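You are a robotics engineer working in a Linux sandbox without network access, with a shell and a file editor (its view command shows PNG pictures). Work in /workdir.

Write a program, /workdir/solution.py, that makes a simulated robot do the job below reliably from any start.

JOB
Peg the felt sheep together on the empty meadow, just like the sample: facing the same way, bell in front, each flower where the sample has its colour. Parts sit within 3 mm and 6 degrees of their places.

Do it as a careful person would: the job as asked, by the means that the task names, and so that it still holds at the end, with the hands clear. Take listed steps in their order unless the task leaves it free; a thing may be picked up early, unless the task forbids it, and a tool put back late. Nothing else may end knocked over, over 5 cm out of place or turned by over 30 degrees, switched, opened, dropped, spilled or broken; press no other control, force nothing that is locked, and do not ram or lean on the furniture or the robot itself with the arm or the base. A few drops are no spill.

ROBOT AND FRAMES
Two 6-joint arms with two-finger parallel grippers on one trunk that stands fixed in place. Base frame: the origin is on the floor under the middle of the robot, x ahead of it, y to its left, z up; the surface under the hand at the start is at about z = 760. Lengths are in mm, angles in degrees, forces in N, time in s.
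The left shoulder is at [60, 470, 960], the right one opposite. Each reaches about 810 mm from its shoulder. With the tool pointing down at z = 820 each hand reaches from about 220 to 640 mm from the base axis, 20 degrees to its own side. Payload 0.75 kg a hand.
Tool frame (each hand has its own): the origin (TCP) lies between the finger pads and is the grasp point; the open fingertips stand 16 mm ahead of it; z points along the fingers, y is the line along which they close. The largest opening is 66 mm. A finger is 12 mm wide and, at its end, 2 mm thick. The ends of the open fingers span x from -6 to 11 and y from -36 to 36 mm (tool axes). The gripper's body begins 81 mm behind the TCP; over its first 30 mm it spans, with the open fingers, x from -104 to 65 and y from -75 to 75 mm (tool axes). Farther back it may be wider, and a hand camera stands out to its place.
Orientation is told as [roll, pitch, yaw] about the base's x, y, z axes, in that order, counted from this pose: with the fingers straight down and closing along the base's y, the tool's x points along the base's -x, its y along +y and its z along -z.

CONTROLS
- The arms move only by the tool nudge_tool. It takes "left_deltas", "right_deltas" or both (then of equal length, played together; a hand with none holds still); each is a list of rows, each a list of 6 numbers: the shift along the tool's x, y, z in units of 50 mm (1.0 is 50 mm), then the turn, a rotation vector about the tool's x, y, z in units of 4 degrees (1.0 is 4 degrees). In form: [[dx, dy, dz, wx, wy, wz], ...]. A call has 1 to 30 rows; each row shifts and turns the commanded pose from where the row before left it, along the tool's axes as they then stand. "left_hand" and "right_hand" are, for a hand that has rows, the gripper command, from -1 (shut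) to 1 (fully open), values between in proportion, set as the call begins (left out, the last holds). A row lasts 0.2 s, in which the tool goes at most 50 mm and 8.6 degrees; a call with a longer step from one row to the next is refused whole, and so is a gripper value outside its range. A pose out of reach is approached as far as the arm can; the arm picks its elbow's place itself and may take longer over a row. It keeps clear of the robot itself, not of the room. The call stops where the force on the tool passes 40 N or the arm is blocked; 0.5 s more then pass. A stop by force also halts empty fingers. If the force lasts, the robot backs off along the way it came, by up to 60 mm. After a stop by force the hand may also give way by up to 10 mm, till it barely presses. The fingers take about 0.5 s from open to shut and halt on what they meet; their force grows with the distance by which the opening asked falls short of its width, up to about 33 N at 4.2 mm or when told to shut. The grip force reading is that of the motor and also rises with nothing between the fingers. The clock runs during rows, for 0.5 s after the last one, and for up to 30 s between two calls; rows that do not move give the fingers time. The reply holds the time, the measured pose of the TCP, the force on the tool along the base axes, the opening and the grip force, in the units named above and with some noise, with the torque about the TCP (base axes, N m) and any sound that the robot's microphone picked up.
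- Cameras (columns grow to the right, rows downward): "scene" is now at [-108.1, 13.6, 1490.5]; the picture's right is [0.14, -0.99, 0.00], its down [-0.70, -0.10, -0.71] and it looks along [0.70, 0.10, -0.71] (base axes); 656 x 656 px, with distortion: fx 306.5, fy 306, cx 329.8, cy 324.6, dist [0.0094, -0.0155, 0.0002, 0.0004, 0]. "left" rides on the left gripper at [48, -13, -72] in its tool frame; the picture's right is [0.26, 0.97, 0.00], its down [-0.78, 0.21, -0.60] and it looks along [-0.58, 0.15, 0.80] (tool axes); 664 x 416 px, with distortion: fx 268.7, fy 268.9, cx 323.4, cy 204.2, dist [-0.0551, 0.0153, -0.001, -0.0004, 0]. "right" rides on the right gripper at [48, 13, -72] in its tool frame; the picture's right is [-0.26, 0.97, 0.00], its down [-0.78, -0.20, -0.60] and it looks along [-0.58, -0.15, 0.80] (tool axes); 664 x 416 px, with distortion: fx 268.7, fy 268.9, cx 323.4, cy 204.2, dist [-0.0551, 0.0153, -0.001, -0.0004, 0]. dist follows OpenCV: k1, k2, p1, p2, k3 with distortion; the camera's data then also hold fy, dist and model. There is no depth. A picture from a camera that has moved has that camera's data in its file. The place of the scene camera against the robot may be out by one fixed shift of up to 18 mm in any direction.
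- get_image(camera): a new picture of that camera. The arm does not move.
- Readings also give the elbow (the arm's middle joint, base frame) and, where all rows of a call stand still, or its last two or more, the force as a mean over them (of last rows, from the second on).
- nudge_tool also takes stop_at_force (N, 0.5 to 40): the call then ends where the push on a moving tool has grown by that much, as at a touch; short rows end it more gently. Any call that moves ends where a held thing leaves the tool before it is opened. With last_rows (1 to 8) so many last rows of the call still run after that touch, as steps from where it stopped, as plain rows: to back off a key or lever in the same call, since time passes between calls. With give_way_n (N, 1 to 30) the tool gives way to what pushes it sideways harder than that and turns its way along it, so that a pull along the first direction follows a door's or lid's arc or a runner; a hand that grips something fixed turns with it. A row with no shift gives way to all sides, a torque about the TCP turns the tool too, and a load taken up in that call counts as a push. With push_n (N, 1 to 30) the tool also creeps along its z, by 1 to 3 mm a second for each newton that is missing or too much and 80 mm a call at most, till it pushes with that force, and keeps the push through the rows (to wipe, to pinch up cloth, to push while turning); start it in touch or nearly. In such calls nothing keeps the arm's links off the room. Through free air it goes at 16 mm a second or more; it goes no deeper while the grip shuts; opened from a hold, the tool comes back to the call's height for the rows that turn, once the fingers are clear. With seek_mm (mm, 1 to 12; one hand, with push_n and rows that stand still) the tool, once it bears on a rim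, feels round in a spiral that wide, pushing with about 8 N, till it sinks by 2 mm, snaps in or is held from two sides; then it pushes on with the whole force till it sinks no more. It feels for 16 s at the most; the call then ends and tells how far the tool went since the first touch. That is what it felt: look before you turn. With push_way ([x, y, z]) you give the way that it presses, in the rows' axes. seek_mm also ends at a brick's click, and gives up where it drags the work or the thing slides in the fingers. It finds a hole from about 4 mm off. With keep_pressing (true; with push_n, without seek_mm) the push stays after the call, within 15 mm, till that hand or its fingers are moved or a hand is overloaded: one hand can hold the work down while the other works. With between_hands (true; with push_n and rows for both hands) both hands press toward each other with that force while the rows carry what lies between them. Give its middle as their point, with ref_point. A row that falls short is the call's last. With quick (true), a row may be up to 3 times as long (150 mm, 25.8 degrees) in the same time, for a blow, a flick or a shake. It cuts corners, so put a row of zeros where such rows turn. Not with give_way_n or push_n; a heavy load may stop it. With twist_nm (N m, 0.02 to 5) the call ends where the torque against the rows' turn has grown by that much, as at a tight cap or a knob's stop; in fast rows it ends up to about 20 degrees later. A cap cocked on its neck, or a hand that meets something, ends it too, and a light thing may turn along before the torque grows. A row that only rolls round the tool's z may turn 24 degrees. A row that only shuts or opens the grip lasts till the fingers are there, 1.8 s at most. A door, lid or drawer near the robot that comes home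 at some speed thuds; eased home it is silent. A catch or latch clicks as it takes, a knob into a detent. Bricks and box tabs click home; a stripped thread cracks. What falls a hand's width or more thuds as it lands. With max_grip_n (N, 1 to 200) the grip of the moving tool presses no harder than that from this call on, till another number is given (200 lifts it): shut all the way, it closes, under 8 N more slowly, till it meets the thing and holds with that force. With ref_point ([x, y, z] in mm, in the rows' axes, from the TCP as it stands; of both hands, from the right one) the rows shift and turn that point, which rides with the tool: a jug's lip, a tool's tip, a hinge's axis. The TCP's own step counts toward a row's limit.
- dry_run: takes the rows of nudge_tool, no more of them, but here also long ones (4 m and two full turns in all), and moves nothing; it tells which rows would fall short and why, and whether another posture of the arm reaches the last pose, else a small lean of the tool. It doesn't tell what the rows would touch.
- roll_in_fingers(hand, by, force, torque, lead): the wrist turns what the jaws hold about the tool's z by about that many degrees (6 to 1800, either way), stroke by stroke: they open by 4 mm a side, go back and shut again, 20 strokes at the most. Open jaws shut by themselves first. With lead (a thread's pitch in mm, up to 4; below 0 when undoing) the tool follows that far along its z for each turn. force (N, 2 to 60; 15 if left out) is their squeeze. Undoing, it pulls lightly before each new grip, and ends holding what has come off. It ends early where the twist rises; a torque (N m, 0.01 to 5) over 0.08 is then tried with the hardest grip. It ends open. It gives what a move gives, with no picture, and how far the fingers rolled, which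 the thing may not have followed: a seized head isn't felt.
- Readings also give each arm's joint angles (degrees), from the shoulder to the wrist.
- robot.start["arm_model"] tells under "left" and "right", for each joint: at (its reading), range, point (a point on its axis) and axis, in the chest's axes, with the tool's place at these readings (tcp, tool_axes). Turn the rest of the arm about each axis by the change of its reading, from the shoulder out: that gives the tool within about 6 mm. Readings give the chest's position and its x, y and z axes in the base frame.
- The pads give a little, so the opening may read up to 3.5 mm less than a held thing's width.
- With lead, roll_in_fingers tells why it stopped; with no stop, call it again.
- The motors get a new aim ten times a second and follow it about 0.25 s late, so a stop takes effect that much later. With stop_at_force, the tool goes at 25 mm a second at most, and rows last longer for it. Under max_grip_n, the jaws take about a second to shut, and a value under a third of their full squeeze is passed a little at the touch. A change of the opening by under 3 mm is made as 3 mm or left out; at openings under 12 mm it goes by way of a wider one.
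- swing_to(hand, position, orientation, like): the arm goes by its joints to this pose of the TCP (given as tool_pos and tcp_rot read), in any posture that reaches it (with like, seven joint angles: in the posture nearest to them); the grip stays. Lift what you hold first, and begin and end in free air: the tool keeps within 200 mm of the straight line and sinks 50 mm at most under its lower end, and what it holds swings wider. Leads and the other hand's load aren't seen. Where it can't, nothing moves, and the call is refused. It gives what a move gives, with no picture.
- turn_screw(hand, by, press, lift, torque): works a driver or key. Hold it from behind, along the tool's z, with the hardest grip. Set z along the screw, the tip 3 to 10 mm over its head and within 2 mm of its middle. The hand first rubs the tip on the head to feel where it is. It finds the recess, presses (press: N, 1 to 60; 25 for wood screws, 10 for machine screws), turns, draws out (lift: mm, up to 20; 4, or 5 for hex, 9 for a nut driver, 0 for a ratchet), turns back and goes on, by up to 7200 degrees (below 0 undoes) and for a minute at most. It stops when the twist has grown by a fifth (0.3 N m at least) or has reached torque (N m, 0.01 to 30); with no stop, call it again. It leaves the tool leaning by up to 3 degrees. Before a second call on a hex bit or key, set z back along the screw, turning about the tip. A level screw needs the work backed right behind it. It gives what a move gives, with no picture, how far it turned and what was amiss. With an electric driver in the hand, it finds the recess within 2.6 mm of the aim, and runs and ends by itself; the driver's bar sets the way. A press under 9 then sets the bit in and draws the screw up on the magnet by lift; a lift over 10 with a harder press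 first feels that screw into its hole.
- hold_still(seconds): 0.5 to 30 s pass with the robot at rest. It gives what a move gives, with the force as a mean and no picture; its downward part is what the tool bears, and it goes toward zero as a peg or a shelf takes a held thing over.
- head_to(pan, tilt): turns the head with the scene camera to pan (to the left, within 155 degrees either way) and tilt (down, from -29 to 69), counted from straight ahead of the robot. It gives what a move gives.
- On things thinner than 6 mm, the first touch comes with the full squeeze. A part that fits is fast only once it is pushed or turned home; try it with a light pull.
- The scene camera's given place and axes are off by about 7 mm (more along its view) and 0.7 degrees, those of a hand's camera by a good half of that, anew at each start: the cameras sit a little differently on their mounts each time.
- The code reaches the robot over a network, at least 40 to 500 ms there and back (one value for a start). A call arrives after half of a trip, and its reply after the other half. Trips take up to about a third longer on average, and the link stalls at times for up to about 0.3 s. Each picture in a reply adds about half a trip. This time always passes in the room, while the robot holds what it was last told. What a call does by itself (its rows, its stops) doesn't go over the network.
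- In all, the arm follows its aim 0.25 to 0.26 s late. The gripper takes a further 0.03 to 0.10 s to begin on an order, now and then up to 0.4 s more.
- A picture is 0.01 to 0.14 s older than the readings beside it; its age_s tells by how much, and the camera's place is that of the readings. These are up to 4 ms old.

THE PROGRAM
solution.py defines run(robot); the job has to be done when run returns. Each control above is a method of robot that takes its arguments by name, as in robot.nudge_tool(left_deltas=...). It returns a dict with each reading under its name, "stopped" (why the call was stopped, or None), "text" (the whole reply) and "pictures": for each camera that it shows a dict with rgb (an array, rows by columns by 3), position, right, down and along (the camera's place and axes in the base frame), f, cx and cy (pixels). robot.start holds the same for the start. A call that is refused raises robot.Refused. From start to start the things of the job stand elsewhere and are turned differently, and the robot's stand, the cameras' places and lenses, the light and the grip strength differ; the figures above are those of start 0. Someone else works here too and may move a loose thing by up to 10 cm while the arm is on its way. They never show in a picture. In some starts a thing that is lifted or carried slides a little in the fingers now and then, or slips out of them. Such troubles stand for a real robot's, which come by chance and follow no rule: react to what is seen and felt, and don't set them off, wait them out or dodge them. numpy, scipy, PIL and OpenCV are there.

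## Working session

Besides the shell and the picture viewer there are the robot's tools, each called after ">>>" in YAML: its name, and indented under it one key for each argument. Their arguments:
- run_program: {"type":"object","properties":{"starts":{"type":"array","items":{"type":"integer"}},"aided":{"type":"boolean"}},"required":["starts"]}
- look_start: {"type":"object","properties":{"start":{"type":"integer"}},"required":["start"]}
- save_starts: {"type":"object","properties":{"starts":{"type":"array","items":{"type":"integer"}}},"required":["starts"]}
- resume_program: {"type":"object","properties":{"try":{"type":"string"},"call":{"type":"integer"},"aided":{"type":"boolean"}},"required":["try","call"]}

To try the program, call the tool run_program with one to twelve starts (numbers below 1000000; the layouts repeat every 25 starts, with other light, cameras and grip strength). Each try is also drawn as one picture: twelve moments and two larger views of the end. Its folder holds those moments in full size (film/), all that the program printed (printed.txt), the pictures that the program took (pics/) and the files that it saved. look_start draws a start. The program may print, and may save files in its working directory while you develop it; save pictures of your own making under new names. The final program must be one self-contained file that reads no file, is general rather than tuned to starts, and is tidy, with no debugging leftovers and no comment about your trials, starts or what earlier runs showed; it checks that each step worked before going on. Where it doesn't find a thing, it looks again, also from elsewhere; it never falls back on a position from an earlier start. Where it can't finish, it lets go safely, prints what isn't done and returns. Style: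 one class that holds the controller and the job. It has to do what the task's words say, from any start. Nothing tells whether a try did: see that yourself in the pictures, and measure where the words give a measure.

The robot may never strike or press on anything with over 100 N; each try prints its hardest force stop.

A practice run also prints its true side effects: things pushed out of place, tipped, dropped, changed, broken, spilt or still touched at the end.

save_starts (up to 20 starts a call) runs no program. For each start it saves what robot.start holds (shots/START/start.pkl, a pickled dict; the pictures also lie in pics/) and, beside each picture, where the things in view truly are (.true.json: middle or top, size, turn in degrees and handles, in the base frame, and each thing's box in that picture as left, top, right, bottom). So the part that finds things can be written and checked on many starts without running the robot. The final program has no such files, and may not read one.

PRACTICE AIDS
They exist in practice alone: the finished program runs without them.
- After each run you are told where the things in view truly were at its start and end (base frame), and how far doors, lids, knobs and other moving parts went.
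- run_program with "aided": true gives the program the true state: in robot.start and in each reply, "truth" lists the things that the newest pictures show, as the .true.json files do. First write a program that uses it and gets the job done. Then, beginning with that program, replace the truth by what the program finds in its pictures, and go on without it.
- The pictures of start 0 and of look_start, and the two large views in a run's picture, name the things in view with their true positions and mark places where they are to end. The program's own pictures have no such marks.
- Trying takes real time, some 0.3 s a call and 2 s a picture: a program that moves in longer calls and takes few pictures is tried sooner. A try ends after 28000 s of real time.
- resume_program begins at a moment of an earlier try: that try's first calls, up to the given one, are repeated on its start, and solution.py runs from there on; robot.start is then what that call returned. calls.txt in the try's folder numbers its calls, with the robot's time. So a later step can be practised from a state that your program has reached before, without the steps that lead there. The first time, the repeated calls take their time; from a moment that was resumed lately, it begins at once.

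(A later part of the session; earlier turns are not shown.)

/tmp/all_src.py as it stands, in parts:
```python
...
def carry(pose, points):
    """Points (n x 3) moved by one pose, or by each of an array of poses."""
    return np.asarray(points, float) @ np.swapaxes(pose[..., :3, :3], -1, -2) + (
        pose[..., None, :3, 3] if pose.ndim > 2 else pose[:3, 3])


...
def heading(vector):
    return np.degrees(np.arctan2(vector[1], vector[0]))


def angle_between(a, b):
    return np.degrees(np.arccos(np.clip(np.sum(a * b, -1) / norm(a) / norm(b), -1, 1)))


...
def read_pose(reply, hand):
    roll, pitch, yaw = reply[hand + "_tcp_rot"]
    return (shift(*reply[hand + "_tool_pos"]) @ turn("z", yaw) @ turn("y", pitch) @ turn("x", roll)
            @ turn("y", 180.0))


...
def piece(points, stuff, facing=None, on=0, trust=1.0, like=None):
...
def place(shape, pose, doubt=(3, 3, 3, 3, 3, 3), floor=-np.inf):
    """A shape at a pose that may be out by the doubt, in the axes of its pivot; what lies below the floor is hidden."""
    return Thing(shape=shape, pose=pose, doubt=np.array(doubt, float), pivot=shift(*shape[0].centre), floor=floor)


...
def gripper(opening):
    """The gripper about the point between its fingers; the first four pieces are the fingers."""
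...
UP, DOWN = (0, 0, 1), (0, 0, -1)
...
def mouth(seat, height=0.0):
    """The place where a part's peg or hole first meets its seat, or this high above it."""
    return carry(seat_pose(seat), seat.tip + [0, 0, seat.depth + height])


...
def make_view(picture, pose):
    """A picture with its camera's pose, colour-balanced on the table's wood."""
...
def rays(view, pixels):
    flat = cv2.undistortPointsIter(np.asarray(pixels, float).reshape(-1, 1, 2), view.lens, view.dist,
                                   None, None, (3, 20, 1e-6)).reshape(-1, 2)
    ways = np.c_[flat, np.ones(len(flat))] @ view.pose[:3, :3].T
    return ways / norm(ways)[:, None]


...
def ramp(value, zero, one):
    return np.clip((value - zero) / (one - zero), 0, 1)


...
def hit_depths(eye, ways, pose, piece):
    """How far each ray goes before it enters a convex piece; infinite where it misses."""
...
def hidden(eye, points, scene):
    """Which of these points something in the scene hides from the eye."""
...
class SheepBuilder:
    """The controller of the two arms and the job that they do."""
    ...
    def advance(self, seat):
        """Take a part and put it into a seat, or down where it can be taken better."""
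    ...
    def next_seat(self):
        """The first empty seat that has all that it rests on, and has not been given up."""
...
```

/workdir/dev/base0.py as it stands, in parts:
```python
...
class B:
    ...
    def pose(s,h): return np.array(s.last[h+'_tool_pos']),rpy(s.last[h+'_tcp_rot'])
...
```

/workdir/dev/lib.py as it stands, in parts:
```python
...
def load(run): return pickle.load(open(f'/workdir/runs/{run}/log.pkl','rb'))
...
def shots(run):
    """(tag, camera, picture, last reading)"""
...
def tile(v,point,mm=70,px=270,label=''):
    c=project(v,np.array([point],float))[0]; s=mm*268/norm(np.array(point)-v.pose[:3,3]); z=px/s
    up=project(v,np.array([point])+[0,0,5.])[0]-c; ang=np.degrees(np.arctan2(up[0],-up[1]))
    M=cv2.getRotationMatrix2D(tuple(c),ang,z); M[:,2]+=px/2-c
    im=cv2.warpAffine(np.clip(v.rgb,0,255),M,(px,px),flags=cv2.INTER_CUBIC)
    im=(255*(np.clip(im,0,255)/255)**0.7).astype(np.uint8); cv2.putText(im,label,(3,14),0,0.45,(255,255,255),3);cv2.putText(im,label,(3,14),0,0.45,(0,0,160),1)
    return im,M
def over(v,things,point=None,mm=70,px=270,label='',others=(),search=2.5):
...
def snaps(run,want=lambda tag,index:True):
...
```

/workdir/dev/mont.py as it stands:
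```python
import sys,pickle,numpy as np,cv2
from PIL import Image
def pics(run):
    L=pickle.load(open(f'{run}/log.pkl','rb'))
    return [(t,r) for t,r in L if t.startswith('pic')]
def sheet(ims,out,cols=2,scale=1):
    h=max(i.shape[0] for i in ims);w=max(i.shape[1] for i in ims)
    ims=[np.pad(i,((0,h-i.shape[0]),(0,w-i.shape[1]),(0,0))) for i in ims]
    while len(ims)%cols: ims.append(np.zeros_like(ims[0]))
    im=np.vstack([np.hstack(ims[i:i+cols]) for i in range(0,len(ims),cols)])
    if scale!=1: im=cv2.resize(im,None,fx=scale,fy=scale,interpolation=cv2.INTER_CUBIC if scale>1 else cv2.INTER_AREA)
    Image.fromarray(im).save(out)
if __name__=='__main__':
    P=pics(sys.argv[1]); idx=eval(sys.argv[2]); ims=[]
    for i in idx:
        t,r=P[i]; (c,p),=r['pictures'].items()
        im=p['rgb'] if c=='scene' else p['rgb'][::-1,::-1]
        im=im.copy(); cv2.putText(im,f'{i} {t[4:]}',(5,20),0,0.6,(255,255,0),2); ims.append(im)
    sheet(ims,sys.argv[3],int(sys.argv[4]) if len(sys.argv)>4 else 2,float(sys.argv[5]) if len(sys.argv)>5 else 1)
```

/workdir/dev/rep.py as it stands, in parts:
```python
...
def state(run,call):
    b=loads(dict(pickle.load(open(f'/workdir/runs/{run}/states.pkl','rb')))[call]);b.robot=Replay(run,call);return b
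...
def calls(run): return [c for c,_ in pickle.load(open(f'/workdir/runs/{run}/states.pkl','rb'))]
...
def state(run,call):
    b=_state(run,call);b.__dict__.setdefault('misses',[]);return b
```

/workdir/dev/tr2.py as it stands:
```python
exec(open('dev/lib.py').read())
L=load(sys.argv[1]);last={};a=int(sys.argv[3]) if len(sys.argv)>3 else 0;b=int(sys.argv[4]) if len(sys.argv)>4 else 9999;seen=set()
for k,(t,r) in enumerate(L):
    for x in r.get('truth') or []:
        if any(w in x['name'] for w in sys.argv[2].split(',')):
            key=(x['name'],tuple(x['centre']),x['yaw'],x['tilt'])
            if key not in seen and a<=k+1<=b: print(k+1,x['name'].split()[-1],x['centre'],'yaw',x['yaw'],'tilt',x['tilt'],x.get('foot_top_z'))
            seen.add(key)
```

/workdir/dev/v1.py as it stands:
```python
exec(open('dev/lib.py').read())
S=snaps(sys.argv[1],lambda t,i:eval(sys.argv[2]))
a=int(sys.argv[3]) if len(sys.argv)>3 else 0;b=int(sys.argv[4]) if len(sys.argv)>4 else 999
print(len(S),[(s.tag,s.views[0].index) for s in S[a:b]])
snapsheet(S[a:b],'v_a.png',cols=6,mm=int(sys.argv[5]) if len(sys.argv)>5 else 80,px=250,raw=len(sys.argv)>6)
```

View /workdir/v_a.png

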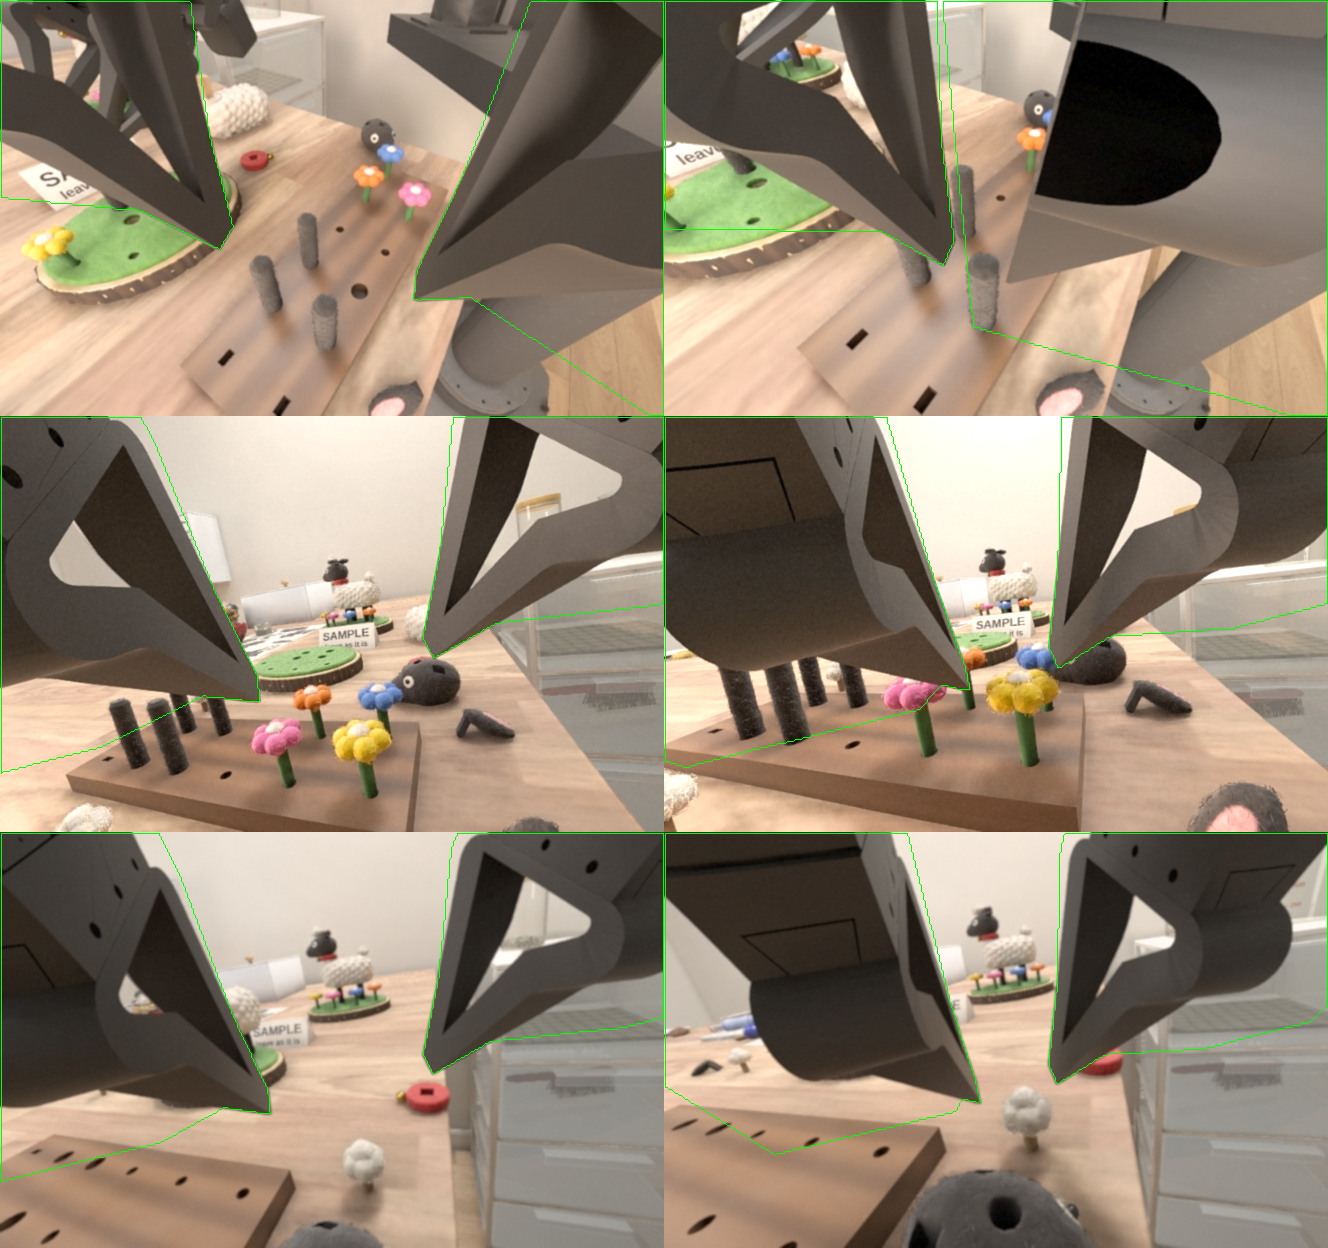

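```bash
cd /workdir && cat > dev/fg.py <<'E'
exec(open('/workdir/dev/rep.py').read())
import random
random.seed(1)
D=[]
for s in (2,5,6,9,11,12,15,18,19,20,21,23):
    run=f'026_start{s}';cs=calls(run);b=state(run,cs[0]);S=shots(run)
    pick=[k for k,(t,h,p,r) in enumerate(S) if h!='scene' and k>14]
    random.shuffle(pick);n={}
    for k in pick:
        t,h,p,r=S[k];op=r[h+'_gripper_width'];key=(h,int(op//18))
        if key in n: continue
        P=read_pose(r,h)
        if angle_between(P[:3,2],np.array(DOWN))>32: continue
        n[key]=1
        v=make_view(p,b.arms[h].mount)
        grid=np.stack(np.meshgrid(np.arange(2,v.size[0],4),np.arange(2,300,4)),-1)
        light=v.rgb.mean(2)[grid[...,1],grid[...,0]];c=v.rgb[grid[...,1],grid[...,0]]
        sat=(c[...,0]-c[...,2])/(c.sum(-1)+20)
        D.append(dict(run=run,k=k,h=h,op=op,eye=v.pose[:3,3],w=rays(v,grid).astype(np.float32),dark=(ramp(light,125,85)-0.5).ravel().astype(np.float32),im=np.clip(c,0,255).astype(np.uint8)))
pickle.dump(D,open('/tmp/fg.pkl','wb'));print(len(D))
E
python3 dev/fg.py; cat > dev/fg2.py <<'E'
exec(open('/workdir/dev/lib.py').read())
D=pickle.load(open('/tmp/fg.pkl','rb'))
middle = [(-16.3, 3, -16), (13.8, 3, -16), (-14, 15.5, -16), (11.4, 15.3, -16)]
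def mask(d,p):
    xa,za,xb,zb,xc,y0,y1=p
    root=[(x,y,z) for x,z in ((-33,-52),(-27,-82),(xa,za),(xb,zb),(xc,-82)) for y in (y0,y1)]
    pc=piece(np.array(middle+root),None)
    m=np.zeros(len(d['w']),bool)
    for side in (1,-1):
        m|=np.isfinite(hit_depths(d['eye']*[1,side,1]-[0,d['op']/2,0],d['w']*np.float32([1,side,1]),np.eye(4),pc))
    return m
for d in D: d['free']=~hidden(d['eye'],d['eye']+300*d['w'],[place([gripper(round(d['op']*2)/2)[k] for k in (0,2)],np.eye(4))])
def score(p): return sum((np.where(d['dark']>0,2*d['dark'],d['dark'])*d['free'])[mask(d,p)].sum() for d in D[::2])/len(D)
p=np.array([30,-45,30,-56,22,6,29.]);print(score([33,-45,30,-60,27,5,29]));s=score(p)
for step in (3,1.5,0.7):
    for it in range(3):
        ch=0
        for i in range(7):
            for sg in (1,-1):
                q=p.copy();q[i]+=sg*step;t=score(q)
                if t>s: p,s,ch=q,t,1;break
        print(step,p,s,flush=True)
        if not ch: break
ims=[]
for d in D[::3][:30]:
    im=(255*(d['im']/255)**.7).astype(np.uint8);im=cv2.resize(im,None,fx=2,fy=2).copy()
    m=(mask(d,p)|~d['free']).reshape(d['im'].shape[:2]).astype(np.uint8)
    for c in cv2.findContours(m,cv2.RETR_LIST,cv2.CHAIN_APPROX_NONE)[0]: cv2.polylines(im,[c*2],True,(0,255,0))
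    ims.append(im[::-1,::-1])
sheet(ims,'v_a.png',5)
E
time python3 dev/fg2.py
```

```text
69
968.13904
3 [ 27. -48.  27. -53.  25.   9.  32.] 1077.9381
3 [ 24. -48.  24. -53.  28.   9.  29.] 1105.81
3 [ 24. -51.  24. -50.  31.   9.  32.] 1114.7169
1.5 [ 24.  -51.   22.5 -50.   32.5   9.   32. ] 1118.0815
1.5 [ 24.  -52.5  22.5 -50.   34.    9.   33.5] 1120.4502
1.5 [ 24.  -52.5  21.  -50.   35.5   9.   33.5] 1120.5475
0.7 [ 24.  -53.2  21.7 -50.   36.2   9.7  34.2] 1121.7297
0.7 [ 24.  -53.9  21.7 -49.3  36.9   9.7  34.9] 1123.1367
0.7 [ 24.  -53.9  21.  -50.   36.9   9.7  34.9] 1123.1648
real	0m13.998s
user	0m12.852s
sys	0m2.375s
```

View /workdir/v_a.png

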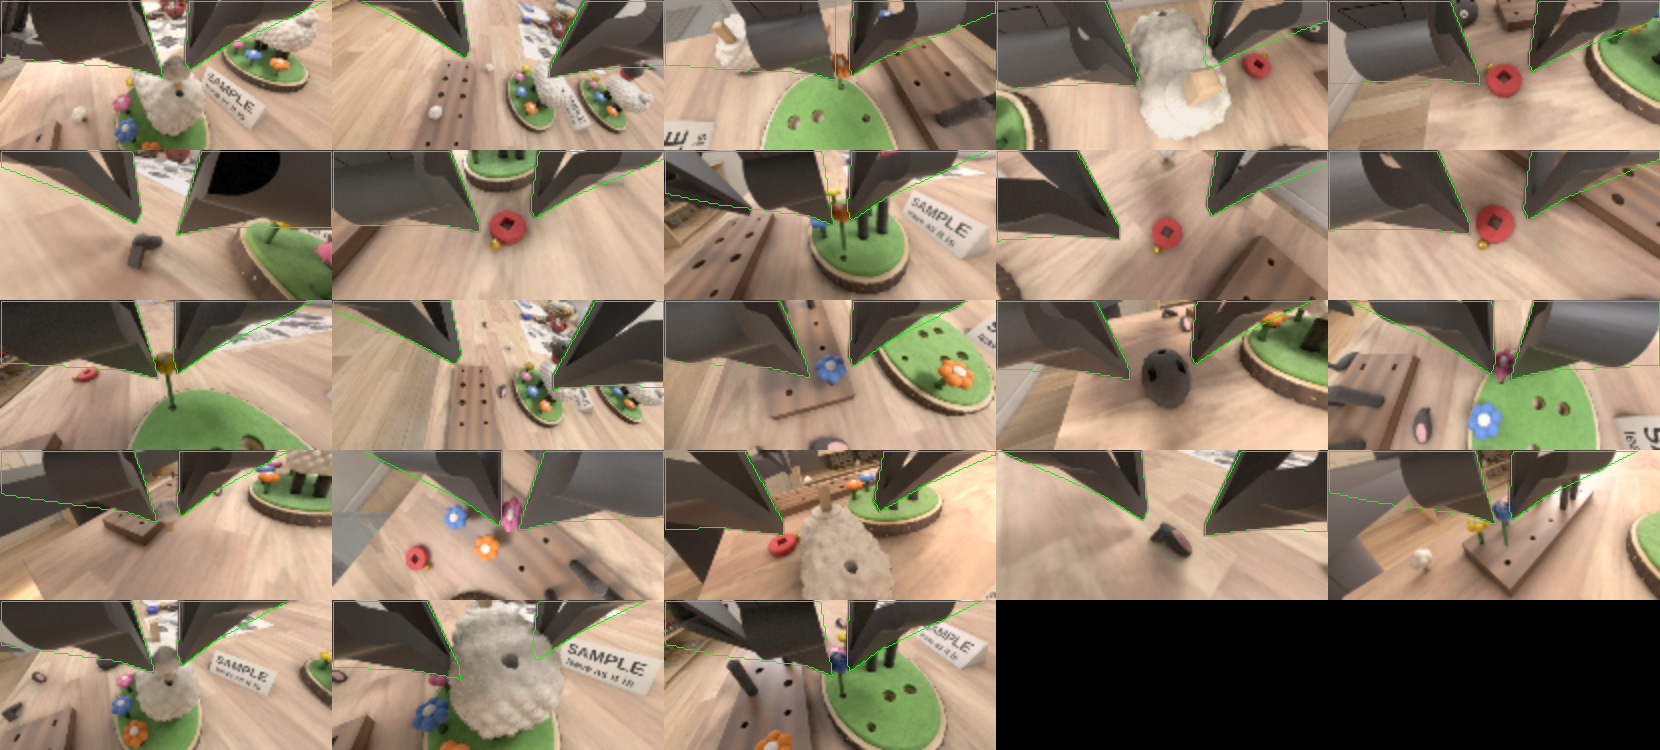

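```bash
cd /workdir && sed -n 232,304p runs/026_start20/notes.txt | cut -c1-190; python3 dev/tr2.py 026_start20 collar,body,meadow 545 680 | head -90
```

```text
   PRESS body [ 1.2 17. ] [ 2.5  0.5 -8.6] F [-2.2, -1.4, 3.0] sag [-0.1 -1.5 -0.8 -0.1 -0.   0.3]
[t1019 c511]   meas w 0.62 m 0.68 n 344 seat [ 0.2  0.1 -0.1  0.2 -0.   0. ] hand [-0.2 -0.1  0.5  0.1 -0.  -0.5] rel [ 2.8 -1.5 -8.8 -0.7 -4.6  0.3]
   SINK [ 3.  8. 13.] [ 2.8  0.5 -8.9] True
[t1027 c517]   meas w 0.69 m 0.80 n 315 seat [-1.2 -0.2  3.6  1.3 -1.5 -1.4] rel [-0.7 -1.8 -0.5 -0.5 -2.1  1.8]
  DONE body [2.3 2.8] m 0.80
[t1027 c517] SEAT tuft 9 try 1
[t1027 c517]  pick tuft right lean 30/30 w 19.4 cost 1.4  [ 358. -147.  760.]
  spot r 0.53 m 0.87 n 59 [-2.1  0.6  0.2 -0.3  0.6 -0.2]
  spot r 0.46 m 0.79 n 74 [-0.5 -0.1  0.7 -0.2 -0.1  0.1]
   edge [ 0.2 -0.2 -1.3] dz -3.0 F [-1.1, -1.6, -0.7]
[t1047 c526]   grip 18.5 6.4 F [1.3, 0.6, -0.4] q [  36.   44.   81.   28.   75. -136.]
  hold [-0.5 -0.3 -0.8  1.3 -0.2 -0.3] 18.5
  onward 1.6 False
[t1065 c535]   meas w 0.85 m 0.87 n 115 seat [ 0.3  0.2  4.5  0.2  1.4 -1.8] hand [ 1.1 -0.2 -2.4 -2.  -2.3  0.7] rel [  -1.     1.5    6.5    4.7    0.9 -162.8]
[t1075 c540]   meas w 0.85 m 0.83 n 136 seat [ 0.2  0.  -0.3 -0.1  0.   0.1] hand [ 0.1  0.2  0.3  0.3 -0.9 -0.5] rel [  -0.    -1.2    8.3    1.3   -0.9 -164.7] apart 61
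   edge [ 0.4  1.7 -2.3] dz 0.0 F [3.8, 2.3, 1.2]
   PRESS tuft [1. 5.] [-1.1 -0.6 -8.9] F [1.7, 1.0, -0.4] sag [ 0.  -1.4 -0.6  0.1 -0.1  0.2]
[t1080 c544]   meas w 0.88 m 0.78 n 57 seat [-2.  -0.7  0.1 -1.  -0.1  0.5] hand [ 0.6 -0.3  0.   0.2 -0.   0. ] rel [  -0.    -1.    -9.3    0.9    0.9 -165.4]
   SINK [ 1.   5.  11.5] [ 0.8 -0.7 -9.3] True
[t1089 c550]   meas w 0.87 m 0.82 n 51 seat [ 1.   1.4 -0.2  0.3  0.   0.5] rel [  -1.2   -0.8   -1.5   -1.3   -0.5 -165.9]
  DONE tuft [1.9 0.9] m 0.82
[t1089 c550] SEAT collar 10 try 1
[t1089 c550]  pick collar right lean 15/14 w 30.0 cost 1.9  [ 504. -262.  760.]
  spot r 0.88 m 0.99 n 109 [-1.   0.6  1.5 -0.2  0.1  0.7]
  spot r 0.90 m 1.00 n 137 [-0.  -0.1  0.2  0.1 -0.   0.3]
   edge [ 0.9 -0.1  2.5] dz -5.0 F [-0.1, -0.1, 1.6]
[t1112 c559]   grip 28.5 7.1 F [0.2, -0.3, 0.7] q [ 21.  35.  96.  17.  37. 135.]
  hold [-1.7 -0.2 -0.2  0.1 -0.2 -0.6] 28.5
  onward 1.8 False
[t1141 c569]   meas w 0.84 m 0.86 n 168 seat [ 1.8  1.8  4.  -1.5 -0.9  0.7] hand [ 0.2  0.1 -0.3  0.1 -0.8 -0. ] rel [-2.5 -0.2  3.8  2.2  0.3 -0.7]
[t1149 c574]   meas w 0.86 m 0.86 n 195 seat [-0.2  1.5 -0.7 -2.  -1.4 -0. ] hand [-0.5 -0.2  1.   0.1 -0.1  0.4] rel [-1.4 -3.1  6.2  2.6 -0.4 -0.3] apart 51
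   edge [0.7 0.5 2.9] dz 0.0 F [2.5, -0.2, 0.2]
   PRESS collar [1. 5.] [0.6 1.  1. ] F [-0.4, -1.3, 4.1] sag [ 0.  -1.1 -1.3  0.1  0.5  0.2]
[t1155 c578]   meas w 0.79 m 0.92 n 153 seat [-0.2  2.2  2.2 -0.9 -1.5 -1.5] hand [ 0.4  0.1 -0.9  0.8  2.2  0.5] rel [ 0.1 -2.4 -0.4  4.3 -2.6  0.8]
   SINK [ 1.  5. 26.] [ 1.7 -1.7 -0.2] False
[t1170 c585]   meas w 0.82 m 0.77 n 204 seat [ 0.8 -1.3 -2.  -0.6  0.5  1.8] hand [-0.2 -0.1  0.4 -1.6 -2.6 -1.5] rel [ 0.6  0.4  6.1  0.8  2.5 -0.6] apart 54
   edge [-1.  -0.5  3.1] dz 0.0 F [-3.6, -3.7, 0.2]
   PRESS collar [2.2 5. ] [3.4 1.9 1.3] F [3.1, 3.7, 6.8] sag [-0.  -0.9 -1.5  0.   0.5  0.2]
[t1176 c589]   meas w 0.81 m 0.80 n 171 seat [ 1.9  0.2  2.2  0.5  0.4 -0.1] hand [ 0.4  0.1 -0.8 -1.  -0.5 -0.8] rel [ 2.3  0.2 -0.  -0.8  3.5  0.2]
   SINK [ 2.2  5.  25. ] [ 1.5  1.8 -0. ] False
[t1192 c597]   meas w 0.83 m 0.79 n 197 seat [-2.  -0.3 -1.3 -1.2  0.2  0.9] hand [-0.6 -0.2  1.   2.1  2.4  2.1] rel [ 2.1 -4.6  6.6  0.6 -4.5 -2.7] apart 54
   edge [-0.5 -0.3  3.1] dz 0.0 F [-3.6, -3.4, -1.2]
   PRESS collar [2.2 7. ] [ 2.3  0.4 -0.2] F [-1.6, -0.9, 5.2] sag [ 0.  -1.1 -1.   0.1  0.3 -0.2]
[t1202 c603]   meas w 0.80 m 0.85 n 150 seat [ 2.  -0.1  1.1  1.4 -0.5 -0.5] hand [ 0.5  0.3 -0.9  0.8  1.8  1. ] rel [ 1.3  0.1 -0.3 -0.7 -0.3 -0.4]
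   SINK [ 2.2  7.  26. ] [ 0.9  1.  -0.2] False
[t1220 c610]   meas w 0.78 m 0.83 n 189 seat [-1.6 -0.7 -1.  -0.7  0.4  1.6] hand [-0.1 -0.1  0.2 -2.3 -2.2 -2.2] rel [ 2.1 -2.   5.8 -0.1  2.9  0.1] apart 70
   edge [ 0.8  0.6 -0.7] dz 0.0 F [3.9, 3.1, 1.6]
   PRESS collar [1. 6.] [2.3 1.2 0.6] F [3.7, 1.8, 5.6] sag [-0.  -1.2 -1.1  0.1  0.4 -0.1]
[t1226 c614]   meas w 0.78 m 0.75 n 159 seat [ 2.4  0.1  2.   2.3  0.8 -0.4] hand [ 0.2  0.1 -0.4 -3.5 -5.8 -2.9] rel [ 0.7  1.8 -0.9 -0.9 11.1  2.5]
   SINK [ 1.   6.  24.3] [-0.8  1.7 -1. ] False
[t1243 c621]   meas w 0.79 m 0.80 n 187 seat [-2.2  0.1 -1.9 -2.1 -0.4  1. ] hand [ 0.1  0.1 -0.3  3.9  6.8  4. ] rel [ 2.6 -3.2  6.9  0.3 -9.5 -3.8] apart 74
   edge [-0.5 -0.1  2.9] dz 0.0 F [0.9, 0.6, 0.4]
   PRESS collar [3. 6.] [2.2 1.  1.1] F [0.5, 0.7, 6.0] sag [ 0.  -0.9 -1.7 -0.   0.8 -0. ]
[t1255 c627]   meas w 0.79 m 0.89 n 153 seat [ 1.4  2.   0.5 -0.6 -1.1 -1.4] hand [-0.3 -0.1  0.6 -0.6 -3.2 -0.6] rel [-0.2 -1.5 -0.2  3.3  2.7  2. ]
   SINK [ 3.   6.  23.8] [ 1.  -1.2 -0.1] False
[t1269 c634]   meas w 0.82 m 0.80 n 183 seat [-1.3 -1.4 -1.4 -0.8 -0.3  1.9] hand [-0.2 -0.1  0.2  1.  -1.4 -0.1] rel [ 1.6 -4.2  7.3  2.3  0.3 -1.8] apart 53
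   edge [-0.4  0.4 -0.2] dz 0.0 F [-1.7, -2.5, -0.3]
   PRESS collar [1.5 8. ] [2.9 1.4 1.4] F [0.6, -1.3, 6.0] sag [ 0.  -1.  -1.6  0.1  0.5 -0. ]
[t1275 c638]   meas w 0.80 m 0.82 n 171 seat [ 2.   0.4  2.3  1.5 -0.1 -1.3] hand [ 0.5  0.1 -0.9 -1.2 -0.7 -0.9] rel [1.8 0.2 0.1 1.6 3.2 0. ]
   SINK [ 1.5  8.  24.7] [1.1 1.5 0.1] False
[t1288 c645]   meas w 0.83 m 0.82 n 188 seat [-1.8 -0.4 -2.6 -1.5 -0.2  1.4] hand [-0.5 -0.2  1.2  0.9 -0.3  1.3] rel [ 3.3 -5.6  7.8  1.9 -1.7 -2.5] apart 54
   edge [-0.7  0.1 -0.4] dz 0.0 F [-0.2, 0.7, -0.9]
   PRESS collar [2.2 6. ] [2.7 1.4 1.5] F [3.9, 2.7, 4.7] sag [ 0.1 -1.2 -1.2  0.1  0.4 -0. ]
[t1296 c650]   meas w 0.82 m 0.88 n 153 seat [ 2.4  2.4  2.5 -0.7  0.7 -1.6] hand [ 0.1  0.1 -0.4  0.2  2.5  0.4] rel [-0.8 -1.  -0.6 -1.1 -3.4  0.8]
   SINK [ 2.2  6.  24.8] [ 0.2 -1.3 -0.5] False
[t1312 c658]   meas w 0.80 m 0.80 n 194 seat [-1.6 -2.3 -1.5 -0.5 -0.1  1.5] hand [-1.2 -0.   3.1 -1.7 -1.6 -1.4] rel [ 2.4 -2.7  6.9  0.2  2.3 -0.5] apart 54
   edge [-0.8 -0.4 -1.1] dz 0.0 F [-4.1, -2.8, -0.6]
   PRESS collar [3. 8.] [ 2.7  2.  -0.3] F [-0.8, -1.2, 4.2] sag [-0.  -0.7 -1.6 -0.   0.4 -0.2]
[t1319 c662]   meas w 0.77 m 0.81 n 164 seat [-0.3  0.9  1.8  1.7 -1.5 -2.1] hand [ 0.5  0.1 -1.2  0.5 -1.5  0.3] rel [ 3.7 -1.2 -1.   1.6  5.5  1.6]
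   SINK [ 3.  8. 26.] [ 3.6  1.8 -0.8] False
TROUBLE the collar part does not go in @ _run_code <module> advance put_down insert
the collar part does not go in; looking again
[t1321 c663] LETGO {'left': (66.0, False), 'right': (28.5, True)}
545 body [585.0, -109.0, 846.0] yaw 44.0 tilt 0 [810.0, 882.0]
559 collar [508.0, -262.0, 765.0] yaw 103.0 tilt 0 [760.0, 769.0]
560 collar [508.0, -262.0, 779.0] yaw 104.0 tilt 0 [775.0, 784.0]
561 collar [510.0, -261.0, 797.0] yaw 103.0 tilt 0 [792.0, 801.0]
562 collar [509.0, -261.0, 797.0] yaw 103.0 tilt 0 [792.0, 801.0]
563 collar [548.0, -211.0, 930.0] yaw -176.0 tilt 30 [916.0, 944.0]
564 collar [557.0, -166.0, 927.0] yaw -56.0 tilt 29 [914.0, 941.0]
565 collar [561.0, -134.0, 903.0] yaw 43.0 tilt 2 [898.0, 909.0]
566 collar [562.0, -134.0, 888.0] yaw 44.0 tilt 2 [883.0, 893.0]
570 collar [563.0, -134.0, 890.0] yaw 44.0 tilt 4 [884.0, 896.0]
571 collar [563.0, -134.0, 890.0] yaw 44.0 tilt 3 [884.0, 896.0]
572 collar [564.0, -133.0, 891.0] yaw 44.0 tilt 4 [885.0, 897.0]
575 collar [563.0, -129.0, 890.0] yaw 44.0 tilt 3 [884.0, 896.0]
576 body [586.0, -108.0, 847.0] yaw 44.0 tilt 4 [808.0, 886.0]
576 collar [564.0, -129.0, 886.0] yaw 44.0 tilt 3 [880.0, 892.0]
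579 body [586.0, -109.0, 846.0] yaw 44.0 tilt 0 [810.0, 882.0]
580 collar [563.0, -126.0, 891.0] yaw 44.0 tilt 6 [885.0, 897.0]
582 collar [563.0, -127.0, 891.0] yaw 44.0 tilt 6 [885.0, 897.0]
586 collar [562.0, -128.0, 890.0] yaw 43.0 tilt 6 [884.0, 896.0]
587 body [588.0, -108.0, 846.0] yaw 44.0 tilt 2 [809.0, 884.0]
587 collar [566.0, -126.0, 886.0] yaw 44.0 tilt 6 [880.0, 892.0]
590 collar [566.0, -127.0, 890.0] yaw 44.0 tilt 6 [883.0, 896.0]
591 body [586.0, -109.0, 846.0] yaw 45.0 tilt 0 [810.0, 882.0]
591 collar [565.0, -128.0, 888.0] yaw 44.0 tilt 6 [881.0, 895.0]
592 collar [567.0, -129.0, 890.0] yaw 44.0 tilt 7 [883.0, 898.0]
593 collar [567.0, -130.0, 891.0] yaw 44.0 tilt 7 [884.0, 898.0]
594 collar [567.0, -129.0, 892.0] yaw 44.0 tilt 7 [885.0, 900.0]
595 collar [567.0, -129.0, 893.0] yaw 44.0 tilt 7 [885.0, 900.0]
598 collar [565.0, -132.0, 893.0] yaw 45.0 tilt 6 [887.0, 899.0]
599 collar [566.0, -129.0, 891.0] yaw 46.0 tilt 6 [885.0, 898.0]
600 collar [562.0, -128.0, 891.0] yaw 46.0 tilt 5 [885.0, 897.0]
601 body [588.0, -109.0, 847.0] yaw 45.0 tilt 2 [809.0, 885.0]
601 collar [565.0, -128.0, 886.0] yaw 46.0 tilt 6 [879.0, 892.0]
602 body [588.0, -109.0, 847.0] yaw 45.0 tilt 3 [809.0, 885.0]
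604 body [586.0, -109.0, 846.0] yaw 46.0 tilt 0 [810.0, 882.0]
604 collar [565.0, -127.0, 891.0] yaw 46.0 tilt 6 [885.0, 898.0]
605 collar [565.0, -129.0, 890.0] yaw 46.0 tilt 5 [884.0, 896.0]
607 collar [566.0, -129.0, 891.0] yaw 46.0 tilt 5 [885.0, 897.0]
611 collar [564.0, -129.0, 886.0] yaw 46.0 tilt 5 [880.0, 893.0]
612 body [588.0, -108.0, 847.0] yaw 46.0 tilt 2 [809.0, 884.0]
612 collar [566.0, -128.0, 886.0] yaw 46.0 tilt 5 [880.0, 892.0]
615 collar [565.0, -129.0, 892.0] yaw 46.0 tilt 5 [886.0, 899.0]
616 collar [567.0, -128.0, 891.0] yaw 45.0 tilt 10 [883.0, 900.0]
617 collar [568.0, -128.0, 891.0] yaw 45.0 tilt 10 [883.0, 900.0]
618 collar [567.0, -129.0, 891.0] yaw 45.0 tilt 10 [883.0, 899.0]
622 collar [565.0, -132.0, 887.0] yaw 48.0 tilt 4 [881.0, 892.0]
623 collar [564.0, -131.0, 890.0] yaw 48.0 tilt 4 [885.0, 896.0]
624 collar [563.0, -129.0, 889.0] yaw 48.0 tilt 3 [884.0, 895.0]
625 body [588.0, -108.0, 847.0] yaw 46.0 tilt 3 [809.0, 885.0]
625 collar [566.0, -128.0, 886.0] yaw 48.0 tilt 3 [880.0, 891.0]
627 body [587.0, -108.0, 847.0] yaw 46.0 tilt 3 [809.0, 885.0]
628 collar [565.0, -129.0, 894.0] yaw 48.0 tilt 3 [888.0, 899.0]
629 collar [567.0, -130.0, 891.0] yaw 46.0 tilt 6 [885.0, 898.0]
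630 collar [566.0, -130.0, 891.0] yaw 46.0 tilt 6 [885.0, 897.0]
631 collar [567.0, -129.0, 892.0] yaw 46.0 tilt 6 [886.0, 899.0]
635 collar [563.0, -128.0, 886.0] yaw 46.0 tilt 5 [881.0, 892.0]
636 body [588.0, -107.0, 847.0] yaw 46.0 tilt 2 [809.0, 884.0]
636 collar [566.0, -127.0, 886.0] yaw 46.0 tilt 5 [880.0, 892.0]
638 collar [566.0, -126.0, 886.0] yaw 46.0 tilt 5 [880.0, 892.0]
639 collar [567.0, -126.0, 892.0] yaw 46.0 tilt 5 [885.0, 898.0]
640 collar [569.0, -129.0, 892.0] yaw 46.0 tilt 8 [885.0, 900.0]
642 collar [569.0, -129.0, 893.0] yaw 46.0 tilt 8 [885.0, 900.0]
646 collar [565.0, -130.0, 889.0] yaw 48.0 tilt 9 [881.0, 896.0]
647 body [586.0, -108.0, 846.0] yaw 45.0 tilt 0 [810.0, 882.0]
647 collar [562.0, -128.0, 886.0] yaw 48.0 tilt 8 [879.0, 894.0]
648 body [589.0, -107.0, 847.0] yaw 46.0 tilt 2 [809.0, 884.0]
648 collar [566.0, -127.0, 886.0] yaw 48.0 tilt 9 [879.0, 894.0]
650 body [589.0, -108.0, 847.0] yaw 46.0 tilt 2 [809.0, 884.0]
651 collar [566.0, -126.0, 892.0] yaw 48.0 tilt 9 [885.0, 900.0]
652 collar [565.0, -127.0, 891.0] yaw 47.0 tilt 8 [885.0, 898.0]
653 collar [567.0, -127.0, 892.0] yaw 47.0 tilt 8 [886.0, 899.0]
655 collar [567.0, -127.0, 893.0] yaw 47.0 tilt 8 [886.0, 899.0]
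659 body [586.0, -110.0, 846.0] yaw 46.0 tilt 0 [810.0, 882.0]
659 collar [563.0, -127.0, 887.0] yaw 47.0 tilt 8 [880.0, 893.0]
660 body [588.0, -108.0, 847.0] yaw 45.0 tilt 3 [809.0, 885.0]
660 collar [567.0, -125.0, 886.0] yaw 47.0 tilt 6 [879.0, 893.0]
663 collar [568.0, -124.0, 894.0] yaw 47.0 tilt 6 [888.0, 901.0]
664 collar [567.0, -125.0, 914.0] yaw 47.0 tilt 6 [907.0, 921.0]
666 collar [568.0, -124.0, 916.0] yaw 47.0 tilt 6 [909.0, 923.0]
668 collar [468.0, -148.0, 785.0] yaw 61.0 tilt 1 [780.0, 791.0]
669 collar [470.0, -149.0, 768.0] yaw 60.0 tilt 2 [763.0, 773.0]
670 collar [468.0, -150.0, 765.0] yaw 60.0 tilt 1 [760.0, 769.0]
671 collar [468.0, -150.0, 764.0] yaw 60.0 tilt 0 [760.0, 769.0]
```

```bash
cd /workdir && python3 dev/v1.py 026_start20 "t=='meas collar'" 0 7 70
```

```text
17 [('meas collar', 225), ('meas collar', 228), ('meas collar', 230), ('meas collar', 233), ('meas collar', 235), ('meas collar', 238), ('meas collar', 240)]
```

View /workdir/v_a.png

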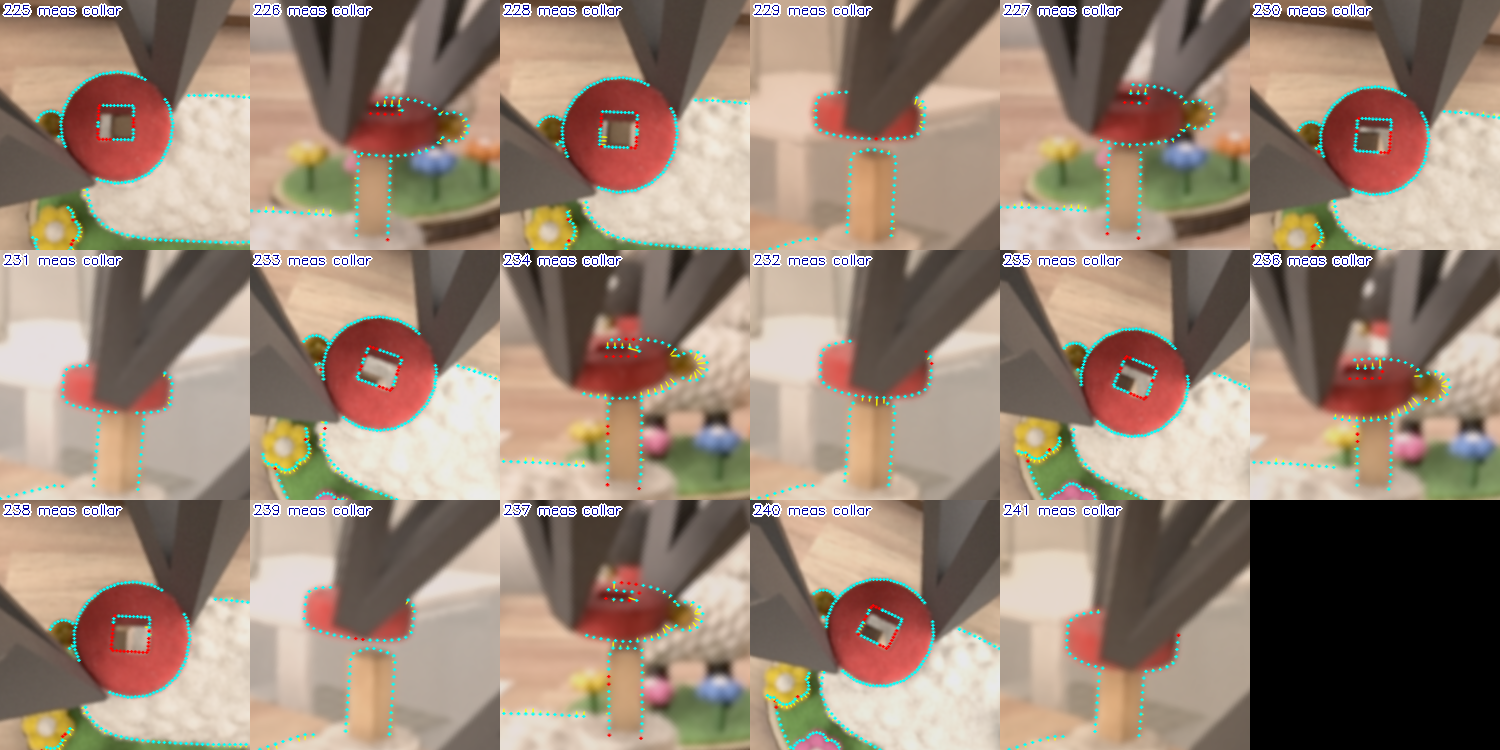

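```bash
cd /workdir && cat > dev/rp4.py <<'E'
exec(open('/workdir/dev/rep.py').read())
run,call=sys.argv[1],int(sys.argv[2]);kind=sys.argv[3];basek=sys.argv[4]
b=state(run,call);L=b.robot.L
old=SheepBuilder.measure
_fit=fit
def fit(views,things,others=(),searches=(8,4,2.5,2),rig=None):
    _fit(views,things,others,searches,rig);fit.last=(views,things,rig)
def tru(k,word):
    for j in range(k-1,0,-1):
        for x in L[j][1].get('truth') or []:
            if word in x['name']: return x
def me(b,hand,seat,part,*a):
    old(b,hand,seat,part,*a);views,things,rig=fit.last
    t,u=tru(b.robot.k,kind),tru(b.robot.k,basek)
    mine=carry(part.pose,(-3.8,0,4.4))-carry(seat.base.part.pose,(0,0,35.5))
    true=np.subtract(t['centre'],u['centre'])
    print(b.robot.k,'err',(mine-true).round(1),'tilt',round(angle_between(part.pose[:3,2],np.array(UP)),1),t['tilt'],'btilt',round(angle_between(seat.base.part.pose[:3,2],np.array(UP)),1),u['tilt'],
      'yaw',round(heading(part.pose[:2,0])),t['yaw'],round(heading(seat.base.part.pose[:2,0])),u['yaw'],'az',[(round(heading(v.pose[:2,3]-mouth(seat)[:2])),round(90-angle_between(v.pose[:3,3]-mouth(seat),np.array(UP)))) for v in views],'rig',rig.state.reshape(-1,6)[:,:3].round(1).tolist(),'m',round(part.match,2))
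SheepBuilder.measure=me
try: b.advance(b.next_seat())
except Exception as e: print(repr(e))
E
python3 dev/rp4.py 026_start20 550 collar body
```

```text
569 err [-1.9  0.3  0.2] tilt 2.0 2 btilt 1.8 0 yaw 44 44.0 45 44.0 az [(-45, 74), (136, 19)] rig [[0.2, -0.4, -0.6]] m 0.86
574 err [-2.2 -0.5 -0. ] tilt 1.7 4 btilt 3.3 0 yaw 45 44.0 45 44.0 az [(-43, 75), (83, 13), (136, 20)] rig [[-0.4, -0.0, -0.0], [0.5, -0.2, -0.4]] m 0.86
578 err [-1.9 -1.1 -1. ] tilt 4.1 3 btilt 5.1 4 yaw 45 44.0 44 44.0 az [(-41, 74), (83, 13)] rig [[-0.8, 0.0, -0.5]] m 0.92
585 err [-2.  -1.2  0. ] tilt 4.5 6 btilt 5.0 0 yaw 45 44.0 45 44.0 az [(-26, 80), (140, 15), (84, 13)] rig [[1.3, -0.5, -1.4], [0.2, -0.4, -0.4]] m 0.77
589 err [-1.1 -0.7 -1. ] tilt 5.8 6 btilt 4.4 2 yaw 45 44.0 45 44.0 az [(-22, 79), (140, 14)] rig [[1.1, -0.5, -1.1]] m 0.8
597 err [-1.1 -1.7 -1. ] tilt 6.4 7 btilt 5.0 0 yaw 44 44.0 46 45.0 az [(-42, 78), (83, 14), (140, 15)] rig [[0.0, -0.3, -0.5], [0.5, -0.2, -0.3]] m 0.79
603 err [-0.9 -1.  -0.7] tilt 5.3 6 btilt 4.5 3 yaw 45 46.0 46 45.0 az [(-17, 78), (84, 14)] rig [[-0.3, -0.6, -0.8]] m 0.85
610 err [-1.1 -0.7  0.1] tilt 5.2 5 btilt 4.5 0 yaw 47 46.0 47 46.0 az [(-17, 77), (150, -8), (83, 15)] rig [[3.0, -1.4, -1.5], [0.6, 0.1, 0.5]] m 0.83
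614 err [-1.5 -0.3 -0.8] tilt 10.1 5 btilt 2.9 2 yaw 49 46.0 47 46.0 az [(-14, 77), (150, -7)] rig [[1.4, -1.1, -0.6]] m 0.75
621 err [-1.2 -1.8  0.5] tilt 10.7 10 btilt 4.1 0 yaw 45 45.0 48 46.0 az [(-62, 76), (83, 30), (149, -8)] rig [[-0.7, -0.2, -0.1], [1.9, -0.6, -0.8]] m 0.8
627 err [-2.2 -1.9 -0. ] tilt 3.0 3 btilt 5.4 3 yaw 48 48.0 47 46.0 az [(-27, 76), (83, 29)] rig [[-0.7, -0.3, -0.7]] m 0.89
634 err [-1.5 -2.   0.7] tilt 3.8 6 btilt 6.1 0 yaw 47 46.0 48 46.0 az [(-34, 79), (139, 14), (83, 30)] rig [[0.9, -0.3, -0.8], [-0.1, 0.1, 0.5]] m 0.8
638 err [-1.3 -0.8 -0.3] tilt 3.9 5 btilt 5.3 2 yaw 47 46.0 47 46.0 az [(-31, 80), (139, 14)] rig [[0.8, -0.7, -1.0]] m 0.82
645 err [-1.7 -1.7  0.1] tilt 5.0 8 btilt 6.3 0 yaw 46 46.0 49 46.0 az [(-45, 80), (82, 29), (138, 14)] rig [[-0.3, -0.1, 0.3], [0.6, -0.2, -0.4]] m 0.82
650 err [-1.4 -2.3 -0.3] tilt 8.0 9 btilt 6.3 2 yaw 48 48.0 47 46.0 az [(-49, 83), (83, 29)] rig [[-0.4, -0.6, -1.4]] m 0.89
658 err [-1.8 -1.3 -0.2] tilt 7.2 8 btilt 6.8 0 yaw 48 47.0 48 46.0 az [(-17, 81), (131, 0), (83, 29)] rig [[1.3, -0.5, -0.6], [0.0, -0.5, -0.4]] m 0.8
662 err [-0.6 -1.3 -1.1] tilt 6.4 6 btilt 6.7 3 yaw 48 47.0 46 45.0 az [(-12, 80), (131, 0)] rig [[0.4, -1.1, -0.4]] m 0.81
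Trouble('the collar part does not go in')
```

```bash
cd /workdir && python3 - <<'E'
exec(open('dev/lib.py').read())
S=snaps('026_start20',lambda t,i:t=='meas collar' and i in (233,238))
sheet([f for s in S for f in [tile(v,s.point,50,330,str(v.index))[0] for v in s.views]+[over(v,s.things,s.point,50,330,'',s.others) for v in s.views]],'v_a.png',3)
E
```

```text
(no output)
```

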